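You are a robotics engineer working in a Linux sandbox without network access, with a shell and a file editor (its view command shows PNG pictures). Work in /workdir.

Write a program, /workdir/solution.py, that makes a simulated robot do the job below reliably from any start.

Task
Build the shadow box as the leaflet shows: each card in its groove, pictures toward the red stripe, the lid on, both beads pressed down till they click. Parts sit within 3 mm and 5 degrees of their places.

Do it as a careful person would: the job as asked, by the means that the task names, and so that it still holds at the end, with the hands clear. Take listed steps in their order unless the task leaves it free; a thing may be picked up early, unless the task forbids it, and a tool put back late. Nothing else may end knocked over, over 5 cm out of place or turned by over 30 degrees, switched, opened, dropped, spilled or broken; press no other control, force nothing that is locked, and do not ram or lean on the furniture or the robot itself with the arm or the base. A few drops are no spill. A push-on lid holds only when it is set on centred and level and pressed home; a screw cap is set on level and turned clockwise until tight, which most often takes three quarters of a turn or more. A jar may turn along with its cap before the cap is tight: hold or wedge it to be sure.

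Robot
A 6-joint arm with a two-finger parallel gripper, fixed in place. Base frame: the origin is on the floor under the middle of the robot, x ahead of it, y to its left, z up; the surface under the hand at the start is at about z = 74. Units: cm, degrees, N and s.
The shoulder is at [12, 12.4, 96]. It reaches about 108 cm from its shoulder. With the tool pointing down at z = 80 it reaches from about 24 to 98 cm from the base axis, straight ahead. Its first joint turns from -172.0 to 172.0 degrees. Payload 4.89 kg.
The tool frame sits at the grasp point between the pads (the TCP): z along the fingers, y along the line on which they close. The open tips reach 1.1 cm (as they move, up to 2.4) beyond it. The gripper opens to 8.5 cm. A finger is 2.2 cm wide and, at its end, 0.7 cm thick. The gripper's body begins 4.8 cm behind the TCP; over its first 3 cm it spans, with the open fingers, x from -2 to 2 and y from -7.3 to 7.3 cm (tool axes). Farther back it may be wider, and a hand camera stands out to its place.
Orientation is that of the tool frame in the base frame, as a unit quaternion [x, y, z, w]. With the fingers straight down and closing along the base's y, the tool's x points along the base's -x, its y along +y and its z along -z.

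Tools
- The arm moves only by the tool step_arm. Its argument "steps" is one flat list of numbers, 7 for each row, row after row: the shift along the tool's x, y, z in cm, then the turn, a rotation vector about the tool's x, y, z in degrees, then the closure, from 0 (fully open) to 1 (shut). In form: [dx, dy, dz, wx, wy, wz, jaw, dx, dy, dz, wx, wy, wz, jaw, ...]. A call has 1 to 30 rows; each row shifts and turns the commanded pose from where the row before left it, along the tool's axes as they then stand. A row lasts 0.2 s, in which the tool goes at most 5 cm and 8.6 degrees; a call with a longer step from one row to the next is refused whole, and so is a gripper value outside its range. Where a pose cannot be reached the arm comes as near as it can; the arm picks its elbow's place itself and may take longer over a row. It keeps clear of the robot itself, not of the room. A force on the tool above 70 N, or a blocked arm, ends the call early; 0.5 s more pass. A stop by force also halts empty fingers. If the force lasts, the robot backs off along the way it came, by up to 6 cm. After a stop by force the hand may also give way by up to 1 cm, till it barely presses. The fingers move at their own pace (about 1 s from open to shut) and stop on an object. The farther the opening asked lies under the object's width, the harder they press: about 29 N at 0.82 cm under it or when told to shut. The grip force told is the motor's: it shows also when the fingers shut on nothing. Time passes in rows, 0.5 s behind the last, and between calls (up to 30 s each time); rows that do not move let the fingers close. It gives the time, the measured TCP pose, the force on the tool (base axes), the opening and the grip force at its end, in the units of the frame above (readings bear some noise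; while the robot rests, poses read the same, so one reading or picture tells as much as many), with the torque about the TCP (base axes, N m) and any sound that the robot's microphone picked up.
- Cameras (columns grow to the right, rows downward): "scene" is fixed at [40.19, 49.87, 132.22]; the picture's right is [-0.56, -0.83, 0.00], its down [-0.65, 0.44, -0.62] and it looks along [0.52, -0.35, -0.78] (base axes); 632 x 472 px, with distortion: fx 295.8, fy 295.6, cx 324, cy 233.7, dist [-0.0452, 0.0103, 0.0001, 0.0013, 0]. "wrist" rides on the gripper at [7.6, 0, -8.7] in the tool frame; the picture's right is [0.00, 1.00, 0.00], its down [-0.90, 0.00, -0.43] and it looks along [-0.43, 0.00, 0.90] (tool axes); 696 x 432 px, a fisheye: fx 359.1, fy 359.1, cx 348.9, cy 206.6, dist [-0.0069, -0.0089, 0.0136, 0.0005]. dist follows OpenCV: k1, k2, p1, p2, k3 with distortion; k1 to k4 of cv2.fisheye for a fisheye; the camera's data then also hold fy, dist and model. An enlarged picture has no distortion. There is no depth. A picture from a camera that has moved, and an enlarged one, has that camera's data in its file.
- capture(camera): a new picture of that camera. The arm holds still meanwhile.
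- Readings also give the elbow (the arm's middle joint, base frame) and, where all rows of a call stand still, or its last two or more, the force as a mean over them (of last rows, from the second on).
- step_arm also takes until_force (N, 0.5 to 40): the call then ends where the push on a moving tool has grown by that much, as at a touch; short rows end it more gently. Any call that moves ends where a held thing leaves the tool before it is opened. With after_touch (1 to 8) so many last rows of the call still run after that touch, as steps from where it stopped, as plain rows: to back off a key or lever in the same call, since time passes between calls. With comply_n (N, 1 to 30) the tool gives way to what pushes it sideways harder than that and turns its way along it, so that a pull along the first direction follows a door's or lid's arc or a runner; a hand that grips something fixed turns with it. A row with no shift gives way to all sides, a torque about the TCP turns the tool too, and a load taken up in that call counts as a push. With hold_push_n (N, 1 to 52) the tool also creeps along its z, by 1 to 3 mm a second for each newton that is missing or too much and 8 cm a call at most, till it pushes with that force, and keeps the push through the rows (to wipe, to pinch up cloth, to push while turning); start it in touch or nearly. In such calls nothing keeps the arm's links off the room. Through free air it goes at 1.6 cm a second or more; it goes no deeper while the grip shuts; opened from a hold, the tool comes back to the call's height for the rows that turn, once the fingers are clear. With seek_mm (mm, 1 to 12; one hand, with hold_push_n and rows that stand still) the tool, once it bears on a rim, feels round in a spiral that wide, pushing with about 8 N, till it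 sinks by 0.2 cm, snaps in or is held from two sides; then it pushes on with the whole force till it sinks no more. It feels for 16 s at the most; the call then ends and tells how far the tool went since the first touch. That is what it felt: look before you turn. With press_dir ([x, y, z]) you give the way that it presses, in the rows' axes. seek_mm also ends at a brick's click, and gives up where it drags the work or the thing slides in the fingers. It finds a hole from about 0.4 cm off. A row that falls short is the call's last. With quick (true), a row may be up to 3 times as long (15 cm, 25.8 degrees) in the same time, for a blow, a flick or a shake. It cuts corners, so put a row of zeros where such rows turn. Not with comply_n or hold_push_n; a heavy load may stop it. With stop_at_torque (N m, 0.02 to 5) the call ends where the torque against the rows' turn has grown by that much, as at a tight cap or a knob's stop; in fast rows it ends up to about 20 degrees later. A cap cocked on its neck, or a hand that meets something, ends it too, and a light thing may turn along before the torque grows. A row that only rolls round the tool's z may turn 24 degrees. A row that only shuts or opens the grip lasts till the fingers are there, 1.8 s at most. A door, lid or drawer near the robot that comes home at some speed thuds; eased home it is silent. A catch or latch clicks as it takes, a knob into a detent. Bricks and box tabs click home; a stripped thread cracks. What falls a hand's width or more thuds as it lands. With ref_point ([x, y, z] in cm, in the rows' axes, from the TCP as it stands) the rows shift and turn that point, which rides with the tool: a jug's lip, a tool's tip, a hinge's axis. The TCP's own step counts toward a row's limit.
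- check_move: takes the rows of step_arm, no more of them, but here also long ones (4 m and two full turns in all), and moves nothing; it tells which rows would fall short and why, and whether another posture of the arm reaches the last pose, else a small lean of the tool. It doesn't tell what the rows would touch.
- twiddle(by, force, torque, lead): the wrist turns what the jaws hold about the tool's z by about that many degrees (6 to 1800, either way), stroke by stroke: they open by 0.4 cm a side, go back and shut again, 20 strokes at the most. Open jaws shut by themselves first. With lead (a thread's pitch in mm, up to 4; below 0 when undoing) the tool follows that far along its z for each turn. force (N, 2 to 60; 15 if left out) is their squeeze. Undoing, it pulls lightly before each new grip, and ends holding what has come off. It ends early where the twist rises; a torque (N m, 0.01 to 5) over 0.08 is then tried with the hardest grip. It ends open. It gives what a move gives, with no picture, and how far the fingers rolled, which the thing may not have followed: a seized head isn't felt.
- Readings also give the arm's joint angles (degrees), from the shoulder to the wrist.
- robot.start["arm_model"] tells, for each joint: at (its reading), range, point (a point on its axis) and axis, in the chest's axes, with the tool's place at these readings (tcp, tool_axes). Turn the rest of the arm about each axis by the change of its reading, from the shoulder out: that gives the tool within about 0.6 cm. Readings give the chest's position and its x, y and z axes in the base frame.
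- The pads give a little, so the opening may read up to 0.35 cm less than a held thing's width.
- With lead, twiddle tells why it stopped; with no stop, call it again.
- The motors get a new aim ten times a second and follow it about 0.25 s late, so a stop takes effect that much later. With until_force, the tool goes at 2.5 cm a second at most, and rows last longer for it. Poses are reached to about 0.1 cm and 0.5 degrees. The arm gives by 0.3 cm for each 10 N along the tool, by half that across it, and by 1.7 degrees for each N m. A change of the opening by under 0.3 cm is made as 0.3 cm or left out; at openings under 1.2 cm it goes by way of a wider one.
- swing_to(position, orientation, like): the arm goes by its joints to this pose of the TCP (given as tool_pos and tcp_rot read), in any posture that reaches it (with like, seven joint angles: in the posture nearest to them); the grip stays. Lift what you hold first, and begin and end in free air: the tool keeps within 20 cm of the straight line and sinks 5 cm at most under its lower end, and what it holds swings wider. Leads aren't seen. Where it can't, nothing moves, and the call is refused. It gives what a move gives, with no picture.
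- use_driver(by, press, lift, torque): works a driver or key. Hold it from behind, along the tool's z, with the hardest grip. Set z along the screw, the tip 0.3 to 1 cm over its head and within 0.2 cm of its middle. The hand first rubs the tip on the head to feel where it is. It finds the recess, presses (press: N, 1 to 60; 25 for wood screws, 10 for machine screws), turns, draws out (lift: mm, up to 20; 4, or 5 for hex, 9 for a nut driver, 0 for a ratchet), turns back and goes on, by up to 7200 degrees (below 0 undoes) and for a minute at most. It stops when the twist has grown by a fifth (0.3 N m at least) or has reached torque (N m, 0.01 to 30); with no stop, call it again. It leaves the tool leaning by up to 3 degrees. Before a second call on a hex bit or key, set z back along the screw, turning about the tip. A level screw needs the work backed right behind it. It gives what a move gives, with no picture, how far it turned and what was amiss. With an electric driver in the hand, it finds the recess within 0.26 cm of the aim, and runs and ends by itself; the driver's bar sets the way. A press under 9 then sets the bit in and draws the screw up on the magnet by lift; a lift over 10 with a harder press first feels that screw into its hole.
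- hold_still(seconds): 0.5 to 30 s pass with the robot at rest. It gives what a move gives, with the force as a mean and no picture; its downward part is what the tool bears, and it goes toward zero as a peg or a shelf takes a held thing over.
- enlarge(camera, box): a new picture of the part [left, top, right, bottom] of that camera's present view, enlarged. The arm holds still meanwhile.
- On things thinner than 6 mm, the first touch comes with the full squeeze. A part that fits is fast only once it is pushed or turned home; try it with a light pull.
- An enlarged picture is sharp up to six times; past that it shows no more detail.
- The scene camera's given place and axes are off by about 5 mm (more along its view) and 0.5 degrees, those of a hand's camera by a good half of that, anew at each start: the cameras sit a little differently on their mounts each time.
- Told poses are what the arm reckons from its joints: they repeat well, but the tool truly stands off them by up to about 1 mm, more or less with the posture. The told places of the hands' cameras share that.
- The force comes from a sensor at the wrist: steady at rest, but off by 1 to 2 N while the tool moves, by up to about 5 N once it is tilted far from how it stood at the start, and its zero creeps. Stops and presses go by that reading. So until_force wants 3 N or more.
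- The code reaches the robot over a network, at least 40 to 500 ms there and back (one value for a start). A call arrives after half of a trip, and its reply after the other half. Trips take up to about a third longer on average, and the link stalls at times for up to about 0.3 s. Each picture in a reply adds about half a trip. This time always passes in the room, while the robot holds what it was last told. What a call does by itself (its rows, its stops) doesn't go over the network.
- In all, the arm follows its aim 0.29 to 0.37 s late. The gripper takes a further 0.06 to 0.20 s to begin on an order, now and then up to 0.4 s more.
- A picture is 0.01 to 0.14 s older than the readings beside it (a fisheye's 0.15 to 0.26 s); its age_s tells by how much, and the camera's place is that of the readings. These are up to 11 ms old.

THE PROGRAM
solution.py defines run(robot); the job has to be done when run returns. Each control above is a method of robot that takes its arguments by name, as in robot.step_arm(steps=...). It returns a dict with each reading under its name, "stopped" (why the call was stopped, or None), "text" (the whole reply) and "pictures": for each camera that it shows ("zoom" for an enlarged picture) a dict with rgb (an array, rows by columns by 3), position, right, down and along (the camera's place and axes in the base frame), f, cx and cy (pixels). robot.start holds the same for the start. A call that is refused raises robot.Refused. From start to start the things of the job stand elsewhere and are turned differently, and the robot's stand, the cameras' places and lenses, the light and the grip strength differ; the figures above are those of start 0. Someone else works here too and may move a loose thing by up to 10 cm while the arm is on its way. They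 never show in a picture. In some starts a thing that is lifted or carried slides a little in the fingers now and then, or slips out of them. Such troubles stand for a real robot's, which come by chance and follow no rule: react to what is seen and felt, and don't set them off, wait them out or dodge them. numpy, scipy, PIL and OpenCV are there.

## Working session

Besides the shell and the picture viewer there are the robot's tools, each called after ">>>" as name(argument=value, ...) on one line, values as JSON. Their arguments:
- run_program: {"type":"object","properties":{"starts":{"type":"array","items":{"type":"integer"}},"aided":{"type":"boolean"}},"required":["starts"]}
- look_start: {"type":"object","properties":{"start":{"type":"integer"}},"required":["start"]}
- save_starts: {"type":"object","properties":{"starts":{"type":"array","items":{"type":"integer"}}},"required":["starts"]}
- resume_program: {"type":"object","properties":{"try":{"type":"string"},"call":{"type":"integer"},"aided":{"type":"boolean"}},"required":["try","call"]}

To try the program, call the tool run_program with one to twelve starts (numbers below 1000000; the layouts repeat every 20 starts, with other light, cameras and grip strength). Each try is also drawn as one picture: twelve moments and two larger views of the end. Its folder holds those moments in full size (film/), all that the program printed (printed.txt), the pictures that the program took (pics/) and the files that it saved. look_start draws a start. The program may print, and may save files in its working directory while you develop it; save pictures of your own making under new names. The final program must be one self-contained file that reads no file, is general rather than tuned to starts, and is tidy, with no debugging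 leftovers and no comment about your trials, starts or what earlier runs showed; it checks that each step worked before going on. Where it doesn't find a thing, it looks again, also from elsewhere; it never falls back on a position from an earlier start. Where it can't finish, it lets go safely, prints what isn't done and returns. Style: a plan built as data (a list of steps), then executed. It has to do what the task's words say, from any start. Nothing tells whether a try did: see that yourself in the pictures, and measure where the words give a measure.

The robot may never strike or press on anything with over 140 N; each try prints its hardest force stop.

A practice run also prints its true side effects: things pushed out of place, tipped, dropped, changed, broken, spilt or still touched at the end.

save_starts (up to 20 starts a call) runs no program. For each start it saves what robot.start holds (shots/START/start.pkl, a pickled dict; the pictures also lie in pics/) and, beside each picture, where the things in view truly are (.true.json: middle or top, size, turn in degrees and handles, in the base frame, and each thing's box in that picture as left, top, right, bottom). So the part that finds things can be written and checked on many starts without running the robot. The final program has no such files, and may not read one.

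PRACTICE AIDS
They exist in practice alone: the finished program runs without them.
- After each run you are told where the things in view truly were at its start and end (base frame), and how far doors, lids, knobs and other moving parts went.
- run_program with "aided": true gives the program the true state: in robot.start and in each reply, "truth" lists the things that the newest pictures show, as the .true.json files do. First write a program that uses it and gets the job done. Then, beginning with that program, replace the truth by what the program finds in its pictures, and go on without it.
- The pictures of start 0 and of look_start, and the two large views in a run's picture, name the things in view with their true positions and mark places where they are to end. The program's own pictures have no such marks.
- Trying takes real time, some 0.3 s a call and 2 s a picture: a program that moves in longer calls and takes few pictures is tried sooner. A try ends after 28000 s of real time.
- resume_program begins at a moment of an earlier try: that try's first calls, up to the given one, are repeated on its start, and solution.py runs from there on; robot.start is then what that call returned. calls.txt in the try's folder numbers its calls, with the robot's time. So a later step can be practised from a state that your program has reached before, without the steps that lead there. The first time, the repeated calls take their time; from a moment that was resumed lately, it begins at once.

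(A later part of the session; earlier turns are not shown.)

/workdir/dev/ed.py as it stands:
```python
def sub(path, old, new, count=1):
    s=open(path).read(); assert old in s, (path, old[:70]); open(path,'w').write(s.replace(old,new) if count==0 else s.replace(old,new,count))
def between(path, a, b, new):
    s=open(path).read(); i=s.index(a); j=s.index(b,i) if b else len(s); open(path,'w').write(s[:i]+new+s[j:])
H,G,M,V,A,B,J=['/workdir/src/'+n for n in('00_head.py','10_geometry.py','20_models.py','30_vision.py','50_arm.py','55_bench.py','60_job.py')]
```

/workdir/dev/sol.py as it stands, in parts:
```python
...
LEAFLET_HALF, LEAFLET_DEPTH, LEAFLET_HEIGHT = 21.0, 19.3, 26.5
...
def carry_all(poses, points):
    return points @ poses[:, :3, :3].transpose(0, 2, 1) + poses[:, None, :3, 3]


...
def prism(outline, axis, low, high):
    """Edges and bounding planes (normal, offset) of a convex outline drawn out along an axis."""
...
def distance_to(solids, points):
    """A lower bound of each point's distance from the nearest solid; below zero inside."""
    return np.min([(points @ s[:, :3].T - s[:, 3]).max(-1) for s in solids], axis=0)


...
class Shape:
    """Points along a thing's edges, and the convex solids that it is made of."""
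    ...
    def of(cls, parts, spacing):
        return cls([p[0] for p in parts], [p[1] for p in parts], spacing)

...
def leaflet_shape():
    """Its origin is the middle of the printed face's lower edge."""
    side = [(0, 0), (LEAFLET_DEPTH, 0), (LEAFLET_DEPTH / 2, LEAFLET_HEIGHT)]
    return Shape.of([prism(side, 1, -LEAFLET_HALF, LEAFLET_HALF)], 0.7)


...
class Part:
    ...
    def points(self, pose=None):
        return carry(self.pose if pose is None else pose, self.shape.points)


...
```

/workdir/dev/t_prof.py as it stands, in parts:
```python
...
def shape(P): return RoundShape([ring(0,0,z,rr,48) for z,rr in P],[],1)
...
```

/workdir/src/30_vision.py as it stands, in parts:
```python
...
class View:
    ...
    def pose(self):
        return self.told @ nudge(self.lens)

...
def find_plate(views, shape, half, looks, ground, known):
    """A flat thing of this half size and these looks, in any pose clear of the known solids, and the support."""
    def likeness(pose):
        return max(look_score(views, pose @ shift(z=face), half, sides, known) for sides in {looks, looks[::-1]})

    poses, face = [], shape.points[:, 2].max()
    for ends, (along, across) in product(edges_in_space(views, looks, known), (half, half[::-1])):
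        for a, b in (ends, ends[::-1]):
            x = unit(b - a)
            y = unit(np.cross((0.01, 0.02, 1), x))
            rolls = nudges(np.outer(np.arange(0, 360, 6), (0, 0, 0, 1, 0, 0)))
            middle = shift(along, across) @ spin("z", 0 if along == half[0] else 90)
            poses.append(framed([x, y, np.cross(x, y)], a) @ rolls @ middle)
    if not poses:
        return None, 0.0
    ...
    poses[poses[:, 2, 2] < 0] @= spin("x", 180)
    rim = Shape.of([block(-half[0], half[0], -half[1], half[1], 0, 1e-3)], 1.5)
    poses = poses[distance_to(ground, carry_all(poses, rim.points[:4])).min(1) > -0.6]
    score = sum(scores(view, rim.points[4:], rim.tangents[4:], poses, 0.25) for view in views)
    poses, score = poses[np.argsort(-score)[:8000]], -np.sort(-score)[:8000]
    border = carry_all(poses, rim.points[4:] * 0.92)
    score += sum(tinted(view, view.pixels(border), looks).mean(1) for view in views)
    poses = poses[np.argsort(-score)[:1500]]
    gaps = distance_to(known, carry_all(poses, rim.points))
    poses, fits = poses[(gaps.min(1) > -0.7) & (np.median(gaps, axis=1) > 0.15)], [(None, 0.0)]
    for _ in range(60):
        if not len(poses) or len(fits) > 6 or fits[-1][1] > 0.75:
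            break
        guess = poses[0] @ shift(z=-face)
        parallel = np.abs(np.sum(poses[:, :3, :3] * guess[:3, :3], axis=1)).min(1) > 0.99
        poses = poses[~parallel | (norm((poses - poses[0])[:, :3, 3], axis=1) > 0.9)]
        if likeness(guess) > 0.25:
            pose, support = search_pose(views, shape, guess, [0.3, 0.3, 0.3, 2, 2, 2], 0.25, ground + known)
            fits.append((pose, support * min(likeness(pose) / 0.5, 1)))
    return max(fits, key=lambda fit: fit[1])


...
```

```bash
cd /workdir && cat src/50_arm.py src/55_bench.py
```

```text
# ---------------------------------------------------------------- the arm

class Chain:
    """The arm's joints, to tell beforehand whether and in which posture a path can be followed."""

    def __init__(self, start):
        model = start["arm_model"]
        chest = framed(start["chest axes"], start["chest position"])
        self.used = np.flatnonzero(np.any(model["axis"], axis=1))
        self.rest, self.limits = np.array(model["at"])[self.used], np.array(model["range"])[self.used]
        self.points = carry(chest, np.array(model["point"])[self.used])
        self.axes = np.array(model["axis"])[self.used] @ chest[:3, :3].T
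        self.tool = chest @ framed(model["tool_axes"], model["tcp"])

    def posture(self, joints):
        """The tool's pose, and a point and the direction of each joint's axis."""
        T, points, axes = np.eye(4), [], []
        for point, axis, turn in zip(self.points, self.axes, joints - self.rest):
            points.append(carry(T, point))
            axes.append(T[:3, :3] @ axis)
            T = T @ nudge([*point, *axis * turn]) @ shift(*-point)
        return T @ self.tool, np.array(points), np.array(axes)

    def reach(self, target, joints):
        """The joint angles for a pose near the given ones, or None."""
        for _ in range(8):
            T, points, axes = self.posture(joints)
            error = (step_between(T, target).reshape(2, 3) @ T[:3, :3].T).ravel()
            J = np.vstack([np.radians(np.cross(axes, T[:3, 3] - points)).T, axes.T])
            if np.abs(error).max() < 0.05:
                inside = np.all((joints > self.limits[:, 0] + 4) & (joints < self.limits[:, 1] - 4))
                return joints if inside and np.linalg.svd(J, compute_uv=False)[-1] > 0.06 else None
            joints = joints + np.linalg.solve(J.T @ J + 1e-3 * np.eye(6), J.T @ error)
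        return None

    def follow(self, path, joints):
        """The joint angles along a path, or None where it leaves the reach or whips a joint round."""
        postures = []
        for target in path:
            before, joints = joints, self.reach(target, joints)
            if joints is None or np.abs(joints - before).max() > 25:
                return None
            postures.append(joints)
        return postures

    def wrist_points(self, joints):
        """Points along the forearm and the wrist."""
        points = self.posture(joints)[1][2:]
        return np.concatenate([np.linspace(a, b, 5) for a, b in zip(points, points[1:])])


def line(A, B, stride, turn=7.5):
    """Poses from A (left out) to B on a straight line. The hand twists the way that spares its last joint."""
    def split(T):
        arm = np.degrees(np.arctan2(T[1, 3], T[0, 3]) - np.arcsin(SHOULDER_OFFSET / max(np.hypot(*T[:2, 3]), 20)))
        twist = np.degrees(np.arctan2(T[1, 0] + T[0, 1], T[0, 0] - T[1, 1]))
        return np.r_[T[:3, 3], arm + (twist - arm) % 360, step_between(pointing_down(twist), T)[3:]]

    a, b = split(A), split(B)
    if norm(step_between(A, B)[3:]) < 20:
        b[3] = a[3] + (b[3] - a[3] + 180) % 360 - 180
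    n = int(max(norm((b - a)[:3]) / stride, norm((b - a)[3:]) / turn)) + 1
    return [shift(*v[:3]) @ pointing_down(v[3]) @ nudge([0, 0, 0, *v[4:]]) for v in np.linspace(a, b, n + 1)[1:]]


def route(A, B, height):
    """The three legs of a way from A to B: straight up to the height, across, and straight down."""
    corners = [A] + [shift(z=max(0, height - T[2, 3])) @ T for T in (A, B)] + [B]
    return [[] if np.allclose(P, Q) else line(P, Q, stride) for P, Q, stride in zip(corners, corners[1:], (2, 3, 2))]


class Arm:
    """Moves the tool through poses, works the fingers and takes the pictures."""

    def __init__(self, robot):
        self.robot, self.reading, self.chain = robot, robot.start, Chain(robot.start)
        self.jaw, self.clicked, self.offset = 0.0, False, np.zeros(3)
        self.lens, self.cast = np.zeros(7), np.zeros(3, np.float32)

    @property
    def pose(self):
        axes = Rotation.from_quat(self.reading["tcp_rot"]).as_matrix().T
        return framed(axes, self.reading["tool_pos"] + self.offset)

    @property
    def joints(self):
        return np.array(self.reading["joint angles"])[self.chain.used]

    @property
    def opening(self):
        return self.reading["gripper_width"]

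    @property
    def force(self):
        return np.array(self.reading.get("mean force", self.reading["force"]))

    def follow(self, path, **options):
        """Runs through the poses. Returns whether something in the way stopped the hand."""
        poses = [self.pose] + list(path)
        rows = [[*step_between(A, B), self.jaw] for A, B in zip(poses, poses[1:])]
        for i in range(0, len(rows), 30):
            self.reading = self.robot.step_arm(steps=np.ravel(rows[i:i + 30]).tolist(), **options)
            self.clicked |= "snap" in self.reading["text"]
            if "left the tool" in (self.reading["stopped"] or ""):
                raise Trouble("it slipped out of the fingers")
            if self.reading["stopped"]:
                return True
        return False

    def slide(self, target, stride=1.5, force=None):
        """Goes straight to a pose, or until it meets the force. Returns whether it did."""
        return self.follow(line(self.pose, target, stride), **({"until_force": force} if force else {}))

    def rise(self, by, stride=1.5, force=None):
        return self.slide(shift(z=by) @ self.pose, stride, force)

    def lower(self, by, stride, force):
        return self.rise(-by, stride, force)

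    def settle(self, target, point):
        """Brings the tool to a pose, and then a point of it (tool's frame) exactly to its place."""
        self.slide(target, 1.0)
        for _ in range(3):
            error = carry(target, point) - carry(self.pose, point)
            if norm(error) < 0.025:
                break
            self.slide(shift(*error) @ self.pose)

    def press_till_click(self):
        """Presses down ever harder, up to 35 N, and eases off again."""
        for _ in range(8):
            if not self.clicked and self.force[2] < 35:
                self.rise(-0.25, 0.1)
        self.rise(0.025 * max(self.force[2], 0), 0.2)

    def open_to(self, opening):
        self.jaw = float(np.clip(1 - opening / FULL_OPENING, 0, 1))
        self.reading = self.robot.step_arm(steps=[0, 0, 0, 0, 0, 0, self.jaw] * 3)

    def look(self, points=None, margin=0.0):
        """A picture of the hand's camera; with points, an enlarged one that takes them in with a margin."""
        self.reading = self.robot.hold_still(seconds=0.5)
        if points is None:
            picture = self.robot.capture(camera="wrist")["pictures"]["wrist"]
        else:
            whole = View(self.robot.start["pictures"]["wrist"], lens=self.lens)
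            whole.told = self.pose @ MOUNT
            uv = whole.pixels(points)
            half = min(np.ptp(uv, axis=0).max() / 2 + 10 + margin * whole.scale(points[0]), whole.size.min() / 2)
            middle = np.clip((uv.min(0) + uv.max(0)) / 2, half, whole.size - half)
            box = [int(v) for v in (*middle - half, *middle + half)]
            picture = self.robot.enlarge(camera="wrist", box=box)["pictures"]["zoom"]
        view = View(picture, self.opening, self.lens, self.cast)
        self.offset = view.tool[:3, 3] - self.reading["tool_pos"]
        return view

    def look_from_room(self):
        return View(self.robot.capture(camera="scene")["pictures"]["scene"])


# ---------------------------------------------------------------- the place of work

FEELING_ROUND = [(0, 0), (0, 1), (0, -1), (1, 0), (-1, 0), (1, 1), (-1, -1), (1, -1), (-1, 1)]


class Part:
    """A loose thing and where it was seen last."""

    def __init__(self, shape, name=None):
        self.shape, self.name, self.pose, self.sure, self.done = shape, name, None, False, False

    def points(self, pose=None):
        return carry(self.pose if pose is None else pose, self.shape.points)


# A way to take a part, in the part's frame: the tool's pose as the fingers shut, where its approach starts,
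# its pose once the part has settled in the grip, and (in the base frame) poses that the part may be put down in.
Grasp = namedtuple("Grasp", "pose before hold goals")


def viewpoint(target, heading, lean, distance):
    """The tool's pose from which the hand's camera sees the target well clear of the fingers."""
    sight = np.add(CAMERA_PLACE, distance * np.array([-0.26, 0, 0.965]))
    return shift(*target) @ pointing_down(heading, lean) @ shift(*-sight)


class Bench:
    """Knows where things are, and moves the hand between them."""

    def __init__(self, robot):
        self.arm, self.kit = Arm(robot), np.eye(4)
        self.parts = {name: Part(CARD, name) for name in CARD_LINES}
        self.parts.update({"lid": Part(LID), "first bead": Part(BEAD), "second bead": Part(BEAD),
                           "leaflet": Part(LEAFLET), "case": Part(ROUGH_CASE)})
        self.case = self.parts["case"]
        self.held, self.in_hand, self.failed = None, None, []

    def loose(self, *left_out):
        """The solids of the loose things."""
        parts = [part for part in self.parts.values() if part.pose is not None and part not in left_out]
        poses = [self.arm.pose @ self.in_hand if part is self.held else part.pose for part in parts]
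        return [solid for part, pose in zip(parts, poses) for solid in moved_solids(pose, part.shape.solids)]

    def things(self, *left_out):
        return moved_solids(self.kit, FITTINGS) + self.loose(*left_out)

    def ground(self):
        return moved_solids(self.kit, GROUND)

    def room(self, poses, opening, *left_out, load=()):
        """For each pose of the tool, how far the hand and its load stay from everything else."""
        balls = np.vstack([hand_balls(round(opening, 1)), np.insert(np.reshape(load, (-1, 3)), 3, 0.2, axis=1)])
        points = carry_all(np.reshape(poses, (-1, 4, 4)), balls[:, :3])
        return (distance_to(self.ground() + self.things(self.held, *left_out), points) - balls[:, 3]).min(1)

    def way(self, start, joints, target, opening, *left_out, load=()):
        """A free path that the arm can follow and the joint angles at its end, or None."""
        if any(near(target, pose, 0.5, 4) for pose in self.failed):
            return None
        ends = min(self.room([start, target], opening, *left_out).min() - 0.1, 0.3)
        for height in (0, 10, 15, 19, 23, 27, 32, 38, 44):
            up, across, down = route(start, target, self.kit[2, 3] + height)
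            if self.room(across + [(up or [start])[-1]], opening, *left_out, load=load).min() < 0.8:
                continue
            postures = self.arm.chain.follow(up + across + down, joints)
            if postures is None or self.room(up + down + [target], opening, *left_out).min() < ends:
                continue
            wrist = np.vstack([self.arm.chain.wrist_points(posture) for posture in [joints] + postures[::2]])
            if distance_to(self.ground() + self.things(), wrist).min() > 7:
                return up + across + down, ([joints] + postures)[-1]
        return None

    def try_to_go(self, target):
        """Travels to the pose if there is a free way. Returns whether there was."""
        arm = self.arm
        load = () if self.held is None else self.held.points(self.in_hand)[::4]
        way = self.way(arm.pose, arm.joints, target, arm.opening, load=load)
        if way and (arm.follow(way[0]) or not near(arm.pose, target, 1, 3)):
            self.failed.append(target)
            raise Trouble("the hand was stopped on its way")
        return bool(way)

    def go(self, targets):
        """Travels to the first of the poses that there is a way to, and returns its number."""
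        for i, target in enumerate(targets):
            if self.room(target, self.arm.opening)[0] > 0.1 and self.try_to_go(target):
                return i
        raise Trouble("the hand can't get there")

    def look_from(self, sides, count, points, distance, in_sight=0.0, margin=0.0):
        """Pictures of the points from the first so many sides (heading, lean) that the arm gets to."""
        views, middle = [], (points.min(0) + points.max(0)) / 2
        for heading, lean in sides:
            pose = viewpoint(middle, heading_of(self.kit) + heading, lean, distance)
            eye = carry(pose, CAMERA_PLACE)
            free = np.mean(first_hit(eye, points - eye, self.things()) > 0.9)
            if len(views) < count and free >= in_sight and self.room(pose, FULL_OPENING)[0] > 1.5 and self.try_to_go(pose):
                if self.arm.jaw:
                    self.arm.open_to(FULL_OPENING)
                views.append(self.arm.look(points, margin))
        return views

    def look_round(self, place):
        """Wide pictures of the surroundings of a place, from several sides."""
        points = ring(*place[:2], self.kit[2, 3] + 3, 19)[:, 0]
        sides = [(180, 20), (125, 5), (235, 5), (180, -10), (90, 0), (270, 0), (150, 20), (210, 20), (90, -20), (270, -20)]
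        return self.look_from(sides, 4, points, 46)

    def move_case(self, pose):
        """Notes where the case stands, with all that is fitted to it."""
        motion = pose @ inv(self.case.pose)
        for part in self.parts.values():
            if part.done or part is self.case:
                part.pose = motion @ part.pose

    def find_kit(self):
        """Finds the board from afar, then it and the case from close by, and tunes the hand's camera on the case."""
        arm = self.arm
        kit, support = find_board(arm.look_from_room())
        self.kit = self.case.pose = kit if support > 0.4 else shift(60, 0, TABLE_Z + BOARD_THICKNESS)
        arm.open_to(FULL_OPENING)
        for x, y in ((-12, 0), (-12, 25), (-12, -25), (-22, 0)):
            if self.try_to_go(self.kit @ shift(x, y, 38) @ pointing_down(180)):
                view = arm.look()
                kit, support = max((fit_pose([view], BARE_BOARD, guess, [3, 3, 0.3, 0.01, 0.01, 3], (20, 12, 8, 5, 3))
                                    for guess in (self.kit, find_board(view)[0])), key=lambda fit: fit[1])
                if support > 0.45:
                    break
        else:
            raise Trouble("the board wasn't found")
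        self.kit = self.case.pose = kit
        wood = view.sample(view.pixels(carry(kit, np.linspace(BARE_BOARD.points, BARE_BOARD.points / 2, 5)[1:])))
        arm.cast = arm.cast + np.median(wood - wood[..., 1:2], axis=(0, 1))
        self.parts["leaflet"].pose, _ = find_leaflet(view, kit)
        self.fit_case([view], 0.5)
        sides = [(145, 25), (215, 25), (270, -5), (90, -5), (180, 10), (180, 30)]
        views = self.look_from(sides, 4, self.case.points(), 29)
        lens, case, support = calibrate(views, self.case.pose, self.loose(self.case))
        if len(views) < 3 or support < 0.45:
            raise Trouble("the views of the case don't agree")
        arm.lens, self.case.pose = lens, case
        self.kit = case if near(kit, case, 1.2, 2) else shift(z=case[2, 3] - kit[2, 3]) @ kit

    def fit_board(self, views):
        spread = [0.3, 0.3, 1e-3, 1e-3, 1e-3, 0.4]
        kit, support = fit_pose(views, BOARD_WITH_STANDS, self.kit, spread, (12, 8, 5, 3, 2), self.loose())
        if support > 0.35:
            self.kit = kit

    def fit_case(self, views, needed):
        """Measures anew just where the case stands, seeking it farther off if it has moved."""
        lid, cover = self.parts["lid"], self.loose(self.case, *[part for part in self.parts.values() if part.done])
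        shape, spread = CLOSED_CASE if lid.done else CASE, np.array([0.3, 0.3, 1e-3, 1e-3, 1e-3, 0.6])
        fits = [fit_pose(views, shape, self.case.pose, spread, (7, 5, 3, 2), cover)]
        for factor, blur, tries in ((2, 0.3, 2000), (16, 0.8, 20000)):
            if fits[-1][1] < needed:
                fits.append(search_pose(views, shape, self.case.pose, factor * spread, blur, cover, tries))
        pose, support = max(fits, key=lambda fit: fit[1])
        if support < 0.35:
            raise Trouble("the case isn't where it was")
        self.move_case(pose)

    def track_case(self):
        """Looks at the case from where the hand is. It must be close to where it was."""
        before = self.case.pose
        self.fit_case([self.arm.look(self.case.points())], 0.5)
        if not near(before, self.case.pose, 1, 4):
            raise Trouble("the case has been moved")

    def choose_grasp(self, part, opening, release, grasps):
        """The first of the grasps, with a goal of it, that the hand has room and reach for; else None."""
        arm, grasps = self.arm, list(grasps)
        for first in range(0, len(grasps), 60):
            batch = grasps[first:first + 60]
            for grasp, room in zip(batch, self.room([part.pose @ grasp.pose for grasp in batch], opening)):
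                approach = room > 0.03 and line(part.pose @ grasp.before, part.pose @ grasp.pose, 0.7)
                if not approach or self.room([part.pose @ grasp.before] + approach, opening).min() < 0.03:
                    continue
                goals = [goal for goal in grasp.goals if self.room(goal @ grasp.hold, release, part)[0] > 0]
                way = goals and self.way(arm.pose, arm.joints, part.pose @ grasp.before, arm.opening)
                postures = way and arm.chain.follow(approach, way[1])
                load = part.points(inv(grasp.hold))[::4]
                for goal in goals[:6] if postures else ():
                    if self.way(approach[-1], postures[-1], goal @ grasp.hold, release, part, load=load):
                        return grasp, goal
        return None

    def take(self, part, opening, grasp, widths, look_again, margin=0.0):
        """Goes to the part, measures it once more, grips it and lifts it a little."""
        arm = self.arm
        if arm.opening > opening + 0.3:
            arm.open_to(opening)
        self.go([part.pose @ grasp.before])
        arm.open_to(opening)
        pose, support = look_again(arm.look(part.points(), margin))
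        if support < 0.3 or norm(pose[:3, 3] - part.pose[:3, 3]) > 0.8:
            raise Trouble("it isn't where it was")
        part.pose = pose
        arm.settle(pose @ grasp.before, [0, 0, TIP])
        if arm.slide(pose @ grasp.pose, 0.4, force=4) and not near(arm.pose, pose @ grasp.pose, 0.3, 3):
            self.failed.append(pose @ grasp.before)
            arm.slide(pose @ grasp.before)
            raise Trouble("the fingers met something")
        arm.open_to(0)
        if not widths[0] < arm.opening < widths[1]:
            arm.open_to(opening)
            arm.slide(pose @ grasp.before)
            raise Trouble("the fingers missed it")
        self.held, self.in_hand = part, inv(grasp.hold)
        if arm.rise(2.5, 0.5, force=8):
            raise Trouble("it is caught")

    def note_held(self, pose, support):
        """Notes how the held part was seen to sit in the fingers."""
        if support < 0.3:
            raise Trouble("it has slid too far in the fingers")
        self.in_hand = inv(self.arm.pose) @ pose

    def held_pose(self):
        return self.arm.pose @ self.in_hand

    def height_over(self, goal):
        return (self.held_pose() - goal)[2, 3]

    def sink(self, goal, height, stride):
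        """Lowers the held part to a height over the goal, also past a mere rub. Returns whether it met a stop."""
        for _ in range(4):
            before = self.height_over(goal)
            if not self.arm.lower(before - height, stride, 6):
                return False
            if self.height_over(goal) < 0.15 or self.height_over(goal) > before - 0.15:
                break
        return True

    def fit_in(self, place, measure, depth, step):
        """Lowers the held part into a place that deep, feeling round in steps where it stands up on a rim.

        Before each go, `measure` looks from just above; `place` tells the pose that the part is to have.
        """
        for x, y in FEELING_ROUND:
            self.go([shift(z=depth + 2) @ place() @ inv(self.in_hand)])
            measure()
            goal = shift(*self.kit[:3, :3] @ (step * x, step * y, 0)) @ place()
            foot = carry(inv(goal), [*goal[:2, 3], self.held.points(goal)[:, 2].min()])
            self.arm.settle(shift(z=depth + 1.2) @ goal @ inv(self.in_hand), carry(self.in_hand, foot))
            legs = [(depth - 1, 0.12), (1.5, 0.5)] * (depth > 3) + [(-1, 0.1)]
            any(self.sink(goal, height, stride) for height, stride in legs)
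            if self.height_over(goal) < 0.65 * min(depth, 3):
                return
            self.arm.rise(depth + 2 - self.height_over(goal), 0.7)
        raise Trouble("it doesn't go into its place")

    def let_go(self, opening):
        """Opens the fingers and draws them back."""
        self.held.pose, self.held = self.held_pose(), None
        self.arm.open_to(opening)
        self.arm.slide(self.arm.pose @ shift(z=-3), 0.7)

    def set_down(self, goal, opening):
        """Carries the held part over the goal, lowers it till it rests and lets go."""
        self.go([shift(z=2.5) @ goal @ inv(self.in_hand)])
        self.arm.settle(shift(z=2.5) @ goal @ inv(self.in_hand), self.in_hand[:3, 3])
        self.arm.lower(3.3, 0.15, 3)
        self.let_go(opening)

    def free_hand(self):
        """After a trouble: puts back what is still held, or notes where it was lost."""
        part = self.held
        if part and self.arm.opening > 0.1:
            self.set_down(part.pose, self.arm.opening + 0.8)
        elif part:
            part.pose, self.held = self.held_pose(), None
            self.arm.rise(3)
```

```bash
cd /workdir && cat src/60_job.py; cat dev/dbg.py dev/dropstat.py dev/t_drop.py dev/replay.py dev/nocards.py show.sh build.sh
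```

```text
# ---------------------------------------------------------------- the job

SEARCH_PLACES = [(3, -26), (3, 24), (0, 0), (-18, 22), (-18, -22), (8, 46), (3, -46), (20, 0)]
CLOSE_SIDES = [(180, 25), (90, 25), (270, 25), (0, 20), (135, 25), (225, 25), (45, 20), (315, 20),
               (180, 0), (90, 0), (270, 0), (90, -30), (270, -30), (45, -30), (0, -30)]
BEAD_OPENING = 3.2
FREE_SPOTS = [(3, 34, 0), (-3, 32, 0), (-1, -31, 0), (7, -31, 0), (3, -36, 0)]


def card_grasp(goals, side, flip, lean, along=0.0, depth=1.9, tilt=0.0):
    """The fingers on the faces of a card, `depth` inside the edge that lies `side` degrees round from its top.

    The hand leans in the card's plane by `lean` and stands out of that plane by `tilt`.
    """
    tip = spin("z", side) @ shift(CARD_HALF[side % 180 // 90] - depth, along) @ spin("y", 90) @ pointing_down(90 + flip, lean)
    pose = tip @ spin("x", tilt) @ shift(z=-TIP)
    hold = tip @ shift(z=depth * (np.cos(np.radians(tilt)) - 1) - TIP)
    return Grasp(pose, shift(*-(depth + 1.5) * tip[:3, 2]) @ pose, hold, goals)


def straight_grasp(pose, goals):
    return Grasp(pose, pose @ shift(z=-3.5), pose, goals)


class Job(Bench):
    """The steps of the plan. Each returns whether its part is now in place, and is called until it is."""

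    def slot(self, stand):
        return self.kit @ shift(*stand) @ UPRIGHT

    def seat(self, groove):
        return self.case.pose @ shift((2.5 - groove) * GROOVE_PITCH, 0, CASE_FLOOR) @ UPRIGHT

    def survey(self):
        """Finds the kit, tells the cards in the stands apart, and notes where lid and beads are."""
        self.find_kit()
        cards = [self.parts[name] for name in CARD_LINES]
        for x, y in SEARCH_PLACES[:2]:
            views = self.look_round(carry(self.kit, (x, y, 0)))
            self.fit_board(views)
            for stand in (stand for stand in STANDS if stand[1] * y > 0):
                pose, support = self.fit_standing_card(views, self.slot(stand))
                if support > 0.3:
                    card = max(cards, key=lambda card: self.way_round(card, views, pose, pose)[1])
                    card.pose, card.sure = self.way_round(card, views, pose, pose)[0], True
                    cards.remove(card)
            self.note_beads(views)
            if self.parts["lid"].pose is None:
                self.spot_lid(self.parts["lid"], views, None)

    # ---- finding the parts

    def search(self, part, spot):
        """Looks for a part that isn't known to be anywhere: round its last place first, then all over the table."""
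        last, part.pose = part.pose, None
        places = carry(self.kit, [(x, y, 0) for x, y in SEARCH_PLACES])
        if last is not None:
            places = [last[:3, 3], *sorted(places, key=lambda place: norm(place - last[:3, 3]))]
        for place in places:
            views = self.look_round(place)
            self.fit_board(views)
            self.note_beads(views)
            if spot(part, views, last):
                return
        raise Trouble("it is nowhere to be seen")

    def fit_standing_card(self, views, guess):
        return search_pose(views, CARD, guess, [0.1, 0.3, 0.15, 0.3, 0.7, 0.3], 0.2, self.things())

    def way_round(self, card, views, pose, last):
        """Which way round the card would lie at this pose, and how well that agrees with the views."""
        cover, poses, looks = self.things(card), [pose @ flip for flip in FLIPS], (CARD_LOOKS[card.name], BACK_LOOK)
        score = [mark_score(views, card.name, T, cover) + 0.6 * look_score(views, T, CARD_HALF, looks, cover)
                 + (0 if last is None else 0.01 * np.trace(last[:3, :3].T @ T[:3, :3])) for T in poses]
        return poses[np.argmax(score)], max(score)

    def spot_card(self, card, views, last):
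        slots = [self.slot(stand) for stand in STANDS] + [self.seat(groove) for groove in range(6)]
        slots = [pose for pose in slots if np.median(distance_to(self.loose(), card.points(pose))) > 0.5]
        fits = [self.fit_standing_card(views, pose) for pose in slots if views[0].sees(pose[None, :3, 3])[0]]
        looks = CARD_LOOKS[card.name], BACK_LOOK
        fits.append(find_plate(views, CARD, CARD_HALF, looks, self.ground(), self.things()))
        pose, support = max(fits, key=lambda fit: fit[1])
        if support > 0.5:
            card.pose, card.sure = self.way_round(card, views, pose, last)[0], True
        return card.sure

    def spot_lid(self, lid, views, last):
        pose, support = find_plate(views, LID, CASE_HALF, (LID_LOOK, LID_LOOK), self.ground(), self.things())
        if support > 0.5:
            lid.pose, lid.sure = pose, True
        return lid.sure

    def note_beads(self, views):
        """Takes the round red things that two views agree on for the beads that are still to be fitted."""
        beads = [part for part in self.parts.values() if part.shape is BEAD]
        leaflet = self.parts["leaflet"]
        solids = self.ground() + self.things(leaflet, *beads)
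        seen = [place for view in views for place in spot_beads(view, solids)
                if view.sees(place[None], moved_solids(leaflet.pose, LEAFLET.solids))[0]]
        places = []
        for place in seen:
            alike = [other for other in seen if norm(other - place) < 1.3]
            taken = places + [bead.pose[:3, 3] for bead in beads if bead.done]
            if len(alike) > 1 and all(norm(other - place) > 1.5 for other in taken):
                places.append(np.mean(alike, axis=0))
        for bead, place in zip([bead for bead in beads if not bead.done], places):
            bead.pose, bead.sure = shift(*place), False

    def spot_bead(self, bead, views=None, last=None):
        """Looks closely at the place of a bead, to tell how it lies."""
        if bead.pose is None:
            return False
        rough, bead.pose, sights = bead.pose[:3, 3], None, []
        for view in self.look_from(CLOSE_SIDES, 3, rough + BEAD.points, 28, in_sight=0.7, margin=4):
            places = spot_beads(view, self.ground() + self.things())
            sights += [(view, min(places, key=lambda place: norm(place - rough)))] if places else []
        if len(sights) < 2:
            return False
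        views, places = zip(*sights)
        pose, support = fit_bead(views, crossing([view.eye for view in views], places))
        if support > 0.45:
            bead.pose, bead.sure = shift(*pose[:3, 3]) if tilt_of(pose) < 20 else pose, True
        return bead.sure

    # ---- the cards

    def take_card(self, card, grasp):
        def look_again(view):
            return fit_pose([view], CARD, card.pose, [0.1, 0.15, 0.2, 0.7, 0.7, 0.3], (16, 10, 6, 3, 2), self.things(card))

        self.take(card, 1.6, grasp, (0.1, 1.3), look_again)

    def insert_card(self, card, groove):
        arm = self.arm
        if not card.sure:
            self.search(card, self.spot_card)
        if near(card.pose, self.seat(groove), 0.3, 4):
            return True
        grasps = [card_grasp([self.seat(groove)], 0, flip, lean) for lean in (14, 22, 30) for flip in (0, 180)]
        choice = card.pose[2, 0] > 0.9 and self.choose_grasp(card, 1.6, 0.7, grasps)
        if not choice:
            return self.stand_card(card)
        self.take_card(card, choice[0])
        self.fit_in(lambda: self.seat(groove), self.track_case, CASE_TOP - CASE_FLOOR, 0.22)
        self.let_go(0.7)
        view = arm.look(card.points(self.seat(groove)))
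        card.pose, support = fit_pose([view], CARD, self.seat(groove), [0.1] * 6, (7, 5, 3, 2), self.things(card))
        card.sure = support > 0.3
        return card.sure and near(card.pose, self.seat(groove), 0.3, 4)

    def stand_card(self, card):
        raise Trouble("no way to take it")

    # ---- the lid

    def put_lid_on(self, lid):
        arm = self.arm
        if not lid.sure:
            self.search(lid, self.spot_lid)

        def look_again(view):
            return search_pose([view], LID, lid.pose, [0.2, 0.2, 0.2, 1, 1, 1], 0.2, self.ground() + self.things(lid))

        def measure():
            view = arm.look(lid.points(self.held_pose()))
            self.note_held(*search_pose([view], LID, self.held_pose(), [0.1, 0.1, 0.4, 1.5, 1.5, 1.5], 0.15))

        homes = [self.case.pose @ shift(z=CASE_TOP) @ spin("z", turn) for turn in (0, 180)]
        if any(near(lid.pose, home, 0.25, 2) for home in homes):
            return True
        grasps = [straight_grasp(shift(z=1.0) @ pointing_down(heading, lean) @ shift(z=-TIP - abs(lean) / 60), homes)
                  for lean in (0, -15, 15, -30, 30) for heading in (90, 270, 0, 180, 45, 135, 225, 315)]
        choice = self.choose_grasp(lid, 4.5, 3.2, grasps)
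        if not choice:
            raise Trouble("there is no way to take it")
        self.take(lid, 4.5, choice[0], (1.2, 2.6), look_again)
        on_case, depth = inv(self.case.pose) @ choice[1], PEG_TOP - CASE_TOP
        over = shift(z=depth + 3) @ choice[1] @ inv(self.in_hand)
        self.go(sorted([over @ shift(y=side * 15) for side in (1, -1)], key=lambda T: norm((T - arm.pose)[:3, 3])))
        self.track_case()
        self.fit_in(lambda: self.case.pose @ on_case, measure, depth, 0.15)
        self.let_go(3.2)
        lid.pose, support = look_again(arm.look(lid.points()))
        lid.sure = support > 0.3
        return lid.sure and near(lid.pose, self.case.pose @ on_case, 0.25, 2)

    # ---- the beads

    def take_bead(self, bead, grasp):
        self.take(bead, BEAD_OPENING, grasp, (1.4, 2.6), lambda view: sight_bead(view, bead.pose, [2]), margin=4)

    def press_bead_on(self, bead, side):
        arm = self.arm
        if not bead.sure and not self.spot_bead(bead):
            self.search(bead, self.spot_bead)

        def home():
            return self.case.pose @ shift(0, side * PEG_Y, CASE_TOP + LID_THICKNESS + BEAD_RADIUS)

        def measure():
            self.track_case()
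            self.note_held(*sight_bead(arm.look(bead.points(self.held_pose()), margin=4), self.held_pose(), [0, 1]))

        arm.clicked = False
        if tilt_of(bead.pose) < 25 and norm((bead.pose - home())[:3, 3]) < 0.7:
            return self.push_bead_home(bead, home())
        grasps = []
        for lean, heading in product((0, 12, -12, 25, -25), range(0, 360, 30)):
            pose = pointing_down(heading, lean) @ shift(z=0.7 - abs(lean) / 70 - TIP)
            grasps.append(straight_grasp(pose, [home() @ spin("z", turn - heading) for turn in (180, 90 * side, -90 * side)]))
        choice = tilt_of(bead.pose) < 25 and self.choose_grasp(bead, BEAD_OPENING, 2.8, grasps)
        if not choice:
            return self.turn_bead_up(bead)
        self.take_bead(bead, choice[0])
        turn = inv(home()) @ choice[1]
        self.fit_in(lambda: home() @ turn, measure, PEG_TOP - CASE_TOP - LID_THICKNESS, 0.13)
        arm.press_till_click()
        self.let_go(2.8)
        return self.check_bead(bead, home()) and arm.clicked

    def check_bead(self, bead, home):
        bead.pose, support = sight_bead(self.arm.look(bead.points(home), margin=4), home, [0, 1])
        bead.sure = support > 0.3 and norm((bead.pose - home)[:3, 3]) < 0.7
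        return bead.sure

    def push_bead_home(self, bead, home):
        """Presses a bead that sits on its peg down with the shut fingertips."""
        arm = self.arm
        arm.open_to(0)
        self.go([home @ shift(z=BEAD_RADIUS + 2.5) @ pointing_down(heading) @ shift(z=-TIP) for heading in (180, 90, 270)])
        arm.lower(3, 0.12, 4)
        arm.press_till_click()
        seated = (carry(arm.pose, (0, 0, TIP)) - home[:3, 3])[2] < BEAD_RADIUS + 0.25
        arm.rise(3)
        arm.open_to(BEAD_OPENING)
        return self.check_bead(bead, home) and seated

    def turn_bead_up(self, bead):
        """Sets a bead down on a free spot: upright if one grasp can do that, else on its side."""
        axis, place = bead.pose[:3, 2], shift(*bead.pose[:3, 3])
        toward, ranked = np.degrees(np.arctan2(axis[1], axis[0])), []
        spots = sorted(carry(self.kit, FREE_SPOTS), key=lambda spot: abs(norm(spot[:2]) - 60))
        spots = [spot for spot in spots if distance_to(self.things(bead), spot + (0, 0, 1)) > 4][:2]
        leans = (0, 15, -15, 30, -30, 40, -40)
        for turn, lean, after, aside in product(range(0, 360, 30), leans, leans, (0, 0.3, -0.3, 0.6, -0.6)):
            if turn % 180 == 0 or after == 0:
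                pose = inv(bead.pose) @ place @ pointing_down(toward + turn, lean) @ shift(aside, 0, 0.4 - TIP)
                rests = [pointing_down(heading, after) @ inv(pose) for heading in range(0, 360, 45)]
                left = tilt_of(rests[0])
                rank = max(left, 20) if left < 32 else 50 + abs(left - 90) + (turn % 90 > 0) * 10
                ranked.append((rank + 0.1 * (abs(lean) + abs(after)) + 9 * abs(aside), pose, rests))

        def goals(rests):
            return [shift(*spot[:2], spot[2] - bead.points(rest)[:, 2].min() + rest[2, 3]) @ framed(rest[:3, :3].T, np.zeros(3))
                    for spot in spots for rest in rests]

        grasps = (straight_grasp(pose, goals(rests)) for _, pose, rests in sorted(ranked, key=lambda entry: entry[0]))
        choice = self.choose_grasp(bead, BEAD_OPENING, BEAD_OPENING, grasps)
        if not choice:
            raise Trouble("there is no way to take it")
        self.take_bead(bead, choice[0])
        self.set_down(choice[1], BEAD_OPENING)
        bead.sure = False
        return False

    # ---- running the plan

    def carry_out(self, action, name, *details):
        """Works at one step of the plan. Returns whether it is done."""
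        part = self.parts[name]
        for _ in range(ATTEMPTS):
            try:
                self.free_hand()
                part.done = getattr(self, action)(part, *details)
            except Trouble as trouble:
                print(f"{name}: {trouble}")
                part.sure = False
            if part.done:
                return True
        return False


def run(robot):
    job = Job(robot)
    job.survey()
    for step in PLAN:
        if not job.carry_out(*step):
            break


# ======== DEBUG
import time as _time, sys as _sys, pickle as _pickle
_STATE = []
np.set_printoptions(precision=2, suppress=True, linewidth=200)
_LOG = open('log.txt', 'w')
_JOB = [None]; _TRUTH = {}; _DEPTH = [0]
def _fmt(v):
    if isinstance(v, (float, np.floating)): return f'{v:.2f}'
    if isinstance(v, np.ndarray) and v.shape == (4, 4):
        T = inv(_JOB[0].kit) @ v if _JOB[0] else v
        return f'<{T[:3, 3]} r{Rotation.from_matrix(T[:3, :3]).as_rotvec(degrees=True).round(1)}>'
    if isinstance(v, Part): return str(v.name or [k for k, p in _JOB[0].parts.items() if p is v][0])
    if isinstance(v, Grasp): return f'G{v.pose[:3, 3]}z{v.pose[:3, 2]}x{v.pose[:3, 0]}'
    if isinstance(v, tuple): return '(' + ', '.join(map(_fmt, v)) + ')'
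    if isinstance(v, list): return f'[{len(v)}]'
    return str(v)[:150]
def log(*a):
    print('  ' * _DEPTH[0] + ' '.join(v if isinstance(v, str) else _fmt(v) for v in a), file=_LOG, flush=True)
def _shape(a):
    for v in a:
        if isinstance(v, Shape): return [k for k, g in globals().items() if g is v][0]
    return ''
def _wrap_fn(name):
    f = globals()[name]
    def g(*a, **k):
        if _QUIET[0]: return f(*a, **k)
        _QUIET[0] = True; t = _time.time()
        try: r = f(*a, **k)
        finally: _QUIET[0] = False
        guess = a[2] if name in ('fit_pose', 'search_pose') else None
        if name in ('fit_held_card', 'sight_bead'): log('~' + name, 'd(tool)', np.r_[a[0].tool[:3, :3].T @ (r[0] - a[1])[:3, 3], a[0].tool[:3, :3].T @ a[1][:3, :3] @ step_between(a[1], r[0])[3:]], r); return r
        log('~' + name, _shape(a), r, *(('d', step_between(guess, r[0])) if guess is not None else ()), *([f'{_time.time() - t:.0f}s'] if _time.time() - t > 2 else []))
        return r
    globals()[name] = g
_QUIET = [False]
for _n in ('fit_pose', 'search_pose', 'calibrate', 'find_board', 'find_leaflet', 'find_plate', 'fit_bead', 'sight_bead'): _wrap_fn(_n)
def _wrap_m(cls, name, ret=True):
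    f = getattr(cls, name)
    def g(self, *a, **k):
        t = _time.time()
        if not ret or ret == 'both': log('>' + name, *[v for v in a if isinstance(v, (Part, int, str))], f'[call {_SPY[0].n} t={_SPY[0].last["t"]}]')
        _DEPTH[0] += 1
        try: r = f(self, *a, **k)
        finally: _DEPTH[0] -= 1
        if ret: log('<' + name, r, *[v.pose for v in a if isinstance(v, Part) and name.startswith('spot')], *([f'{_time.time() - t:.0f}s'] if _time.time() - t > 3 else []))
        return r
    setattr(cls, name, g)
for _n in ('insert_card', 'put_lid_on', 'press_bead_on'): _wrap_m(Job, _n, 'both')
for _n in ('stand_card', 'turn_bead_up', 'search', 'survey', 'take', 'set_down', 'drag_card'):
    if hasattr(Job, _n): _wrap_m(Job, _n, False)
for _n in ('choose_grasp', 'spot_bead', 'spot_card', 'spot_lid'): _wrap_m(Job, _n)
_init = Job.__init__
def _i(self, r): _init(self, r); _JOB[0] = self
Job.__init__ = _i
_ti = Trouble.__init__
def _t(self, *a): _ti(self, *a); log('!!TROUBLE', *a, f'[call {_SPY[0].n}] line {_sys._getframe(1).f_lineno}')
Trouble.__init__ = _t
_SPY = [None]
class _Spy:
    def __init__(s, r):
        s._r = r; s.start = r.start; s.Refused = r.Refused; s.n = 0; s.seen = {}; s.k = 0; s.last = r.start; _SPY[0] = s; s.pics = 0
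    def __getattr__(s, name):
        f = getattr(s._r, name)
        def g(**kw):
            r = f(**kw); s.n += 1
            if name in ('capture', 'enlarge'):
                s.k += 1; log(f'.pic{s.k}'); j = _JOB[0]
                _STATE.append(dict(kit=j.kit, lens=j.arm.lens, cast=j.arm.cast, opening=j.arm.opening, tool=j.arm.pose, in_hand=j.in_hand, held=[k for k, p in j.parts.items() if p is j.held], poses={k: p.pose for k, p in j.parts.items()}, truth=r.get('truth')))
                _pickle.dump(_STATE, open('state.pkl', 'wb'))
                for t in r.get('truth', []):
                    key = (t['name'], tuple(t['centre']), t['yaw'], t['tilt'])
                    old = s.seen.get(t['name'], []); _TRUTH[t['name']] = t
                    if not any(np.abs(np.subtract(key[1], o[1])).max() < 0.15 and abs(key[3] - o[3]) < 2 and abs(key[2] - o[2]) < 2 for o in old[-3:]):
                        s.seen[t['name']] = old + [key]
                        T = Rotation.from_quat(s.last['tcp_rot']).as_matrix().T @ (np.array(t['centre']) - s.last['tool_pos'])
                        if s.k > 1: log('  =truth', key[0][:12], carry(inv(_JOB[0].kit), key[1]), *key[2:], *(('in tool', T) if np.linalg.norm(T) < 7.5 else ()))
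            elif name != 'check_move':
                s.last = r
                extra = [l[:110] for l in r['text'].split('\n') if l.split(':')[0] not in ('t', 'tool_pos', 'tcp_rot', 'force', 'mean force', 'wrist_torque', 'gripper_width', 'finger_force', 'joint angles', 'elbow', 'chest position', 'chest axes') and not l.startswith('joints allow')]
                extra = [l[:17] + ' touch' if 'changed by as much' in l else l for l in extra]
                j = _JOB[0]
                if extra or r['stopped']:
                    j and setattr(j.arm, 'reading', r)
                    log(f'#{s.n}', ';'.join(extra), np.array(r['force']), 'w', r['gripper_width'], *([j.held_pose()] if j and j.held else []))
            return r
        return g
_run = run
def run(robot):
    try: _run(_Spy(robot))
    except Exception:
        import traceback; log(traceback.format_exc()); print('EXC')

# ======== forced drops, to learn where cards come to lie
def run(robot):
    import json
    job = Job(robot); arm = job.arm
    job.survey()
    rng = np.random.default_rng(int(abs(robot.start['pictures']['scene']['position'][0]) * 1e5) % 100000)
    k = int(rng.integers(0, 6))
    for step in PLAN[:k]: job.carry_out(*step)
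    card = job.parts[PLAN[k][1]]
    grasps = [card_grasp([job.seat(k)], 0, flip, lean) for lean in (14, 22, 30) for flip in (0, 180)]
    choice = job.choose_grasp(card, 1.6, 0.7, grasps)
    job.take_card(card, choice[0])
    target = shift(z=11.7) @ job.seat(k) @ shift(z=-GROOVE_PITCH / 2) @ inv(job.in_hand)
    path = job.way(arm.pose, arm.joints, target, arm.opening, load=card.points(job.in_hand)[::4])[0]
    n = int(rng.integers(1, len(path) + 1))
    rows = [[*step_between(A, B), 1.0 if i < n - 2 else 0.85] for i, (A, B) in enumerate(zip([arm.pose] + path, path[:n + 3]))]
    for i in range(0, len(rows), 30): arm.reading = robot.step_arm(steps=np.ravel(rows[i:i + 30]).tolist())
    print('DROP', card.name, n, len(path), np.round((inv(job.kit) @ job.held_pose())[:3, 3], 1))
    arm.open_to(1.3)
    card.pose, job.held = job.held_pose(), None
    arm.rise(5)
    job.look_round(card.pose[:3, 3])
    t = _TRUTH[card.name]; print('  at', np.round(carry(inv(job.kit), t['centre']), 1), t['yaw'], t['tilt'])
from replay import *
import sys,re,sol
fp=sol.find_plate; sp=sol.Job.fit_standing_card
def f1(*a):
    r=fp(*a); print('   plate',None if r[0] is None else (inv(j.kit)@r[0])[:3,3],round(r[1],2)); return r
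def f2(s,v,g):
    r=sp(s,v,g); print(f'({(inv(j.kit)@g)[0,3]:.1f},{(inv(j.kit)@g)[1,3]:.0f}):{r[1]:.2f}',end=' '); return r
sol.find_plate=f1; sol.Job.fit_standing_card=f2
for name in sys.argv[1:]:
    R=Run(name); n=len(R.state); j=R.job(n)
    card=j.parts[re.search(r'DROP (.*? card)',open(R.dir+'/printed.txt').read()).group(1)]
    true=re.search(r'  at (.*)',open(R.dir+'/printed.txt').read()).group(1)
    last,card.pose=card.pose,None
    views=[R.view(k) for k in range(n-3,n+1)]
    t0=time.time(); j.fit_board(views); ok=j.spot_card(card,views,last)
    print(name,card.name,'true',true,f'{time.time()-t0:.0f}s')
    if ok:
        K=inv(j.kit)@card.pose; print('   found',K[:3,3],'x',K[:3,0],'z',K[:3,2],np.round([(mark_score(views,card.name,card.pose@f,j.things(card)),look_score(views,card.pose@f,CARD_HALF,(CARD_LOOKS[card.name],BACK_LOOK),j.things(card))) for f in FLIPS],2).tolist())
from tools import load
from sol import *
import glob,pickle,time,json
np.set_printoptions(precision=2,suppress=True,linewidth=180)
class Run:
    def __init__(s,name):
        s.dir=f'/workdir/runs/{name}'; s.files=[f for f in sorted(glob.glob(s.dir+'/pics/*.png'),key=lambda f:int(f.split('/')[-1].split('_')[0])) if '/000_' not in f]
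        s.state=pickle.load(open(s.dir+'/state.pkl','rb'))
        if len(s.files)!=len(s.state): print('count mismatch',len(s.files),len(s.state))
    def view(s,k):
        st=s.state[k-1]; f=s.files[k-1]
        return View(load(f)) if 'scene' in f else View(load(f),st['opening'],st['lens'],s.cast(st))
    def cast(s,st):
        if 'cast' in st: return st['cast']
        if not hasattr(s,'c'):
            v=View(load(s.files[1])); w=v.sample(v.pixels(carry(s.state[3]['kit'],np.linspace(BARE_BOARD.points,BARE_BOARD.points/2,5)[1:]))); s.c=np.median(w-w[...,1:2],axis=(0,1))
        return s.c
    def job(s,k):
        st=s.state[k-1]; start=pickle.load(open('/workdir/shots/%d/start.pkl'%(int(s.dir.split('start')[-1])%20),'rb'))
        class R: pass
        r=R(); r.start=start; j=Job(r); j.kit=st['kit']; j.arm.lens=st['lens']; j.in_hand=st['in_hand']
        j.arm.reading=dict(start,tool_pos=st['tool'][:3,3],tcp_rot=Rotation.from_matrix(st['tool'][:3,:3]).as_quat(),gripper_width=st['opening'])
        for n,p in st['poses'].items(): j.parts[n].pose=p
        j.held=j.parts[st['held'][0]] if st['held'] else None
        return j
def draw(view,items,scale=1):
    im=cv2.resize(view.picture['rgb'][:,:,::-1].copy(),None,fx=scale,fy=scale,interpolation=cv2.INTER_CUBIC)
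    for (shape,pose),col in zip(items,[(0,255,0),(255,0,255),(255,255,0),(0,255,255)]*5):
        p=carry(pose,shape.points); p=p[view.sees(p,moved_solids(pose,shape.solids))]
        for u in (view.pixels(p)+.5)*scale-.5: cv2.circle(im,tuple((u*16).round().astype(int)),12,col,-1,cv2.LINE_AA,4)
    return im
PLAN = PLAN[6:]
#!/bin/bash
# show.sh run from-pattern [n]
awk -v p="$2" '$0~p{f=1} f' /workdir/runs/$1/log.txt | grep -v "^ *\.pic" | sed 's/  */ /g; s/\[ /[/g; s/ \]/]/g; s/-0\. /0 /g; s/-0\.\]/0]/g; s/ 0\. / 0 /g' | cut -c1-${4:-170} | head -${3:-60}
#!/bin/bash
cd /workdir; cat src/*.py > dev/sol.py; cp dev/sol.py solution.py
for f in "$@"; do cat dev/$f.py >> solution.py; done
```

```bash
cd /workdir && cat > /tmp/e.py <<'EOF'
from ed import *
sub(V,'''    gaps = distance_to(known, carry_all(poses, rim.points))
    poses, fits = poses[(gaps.min(1) > -0.7) & (np.median(gaps, axis=1) > 0.15)], [(None, 0.0)]
''','''    poses, fits = poses[clear(poses)], [(None, 0.0)]
''')
sub(V,'''            fits.append((pose, support * min(likeness(pose) / 0.5, 1)))
''','''            fits += [(pose, support * min(likeness(pose) / 0.5, 1))] if clear(pose[None])[0] else []
''')
sub(V,'''    poses, face = [], shape.points[:, 2].max()
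''','''    def clear(poses):
        gaps = distance_to(known, carry_all(poses, rim.points))
        return (gaps.min(1) > -0.7) & (np.median(gaps, axis=1) > 0.15)

    poses, face = [], shape.points[:, 2].max()
''')
sub(M,'''    return Shape.of([prism(side, 1, -LEAFLET_HALF, LEAFLET_HALF)], 0.7)
''','''    edges, solid = prism(side, 1, -LEAFLET_HALF, LEAFLET_HALF)
    return Shape([edges], [solid], 0.7)
''') if 0 else None
EOF
PYTHONPATH=dev:$PYTHONPATH python /tmp/e.py && ./build.sh dbg && cd dev && python t_drop.py 016_start{2,12} 2>&1 | cut -c1-250
```

```text
(11.5,-18):0.17    plate [22.91  8.83  3.99] 0.65
016_start2 purple hill card true [  7.1 -18.    4.5] -90.0 66 27s
   found [22.91  8.83  3.99] x [-0.4  -0.01 -0.92] z [ 0.91  0.09 -0.39] [[0.07, 0.83], [0.06, 0.0], [0.07, 0.0], [0.05, 0.83]]
(11.5,-18):0.36 (2.5,-18):0.14    plate [ 20.06 -16.24   3.34] 0.81
016_start12 green tree card true [ -1.8 -18.1   4.4] -90.0 66 18s
   found [ 20.06 -16.24   3.34] x [-0.47  0.01 -0.89] z [ 0.88 -0.02 -0.47] [[0.42, 0.89], [0.42, 0.0], [0.23, 0.0], [0.22, 0.89]]
```

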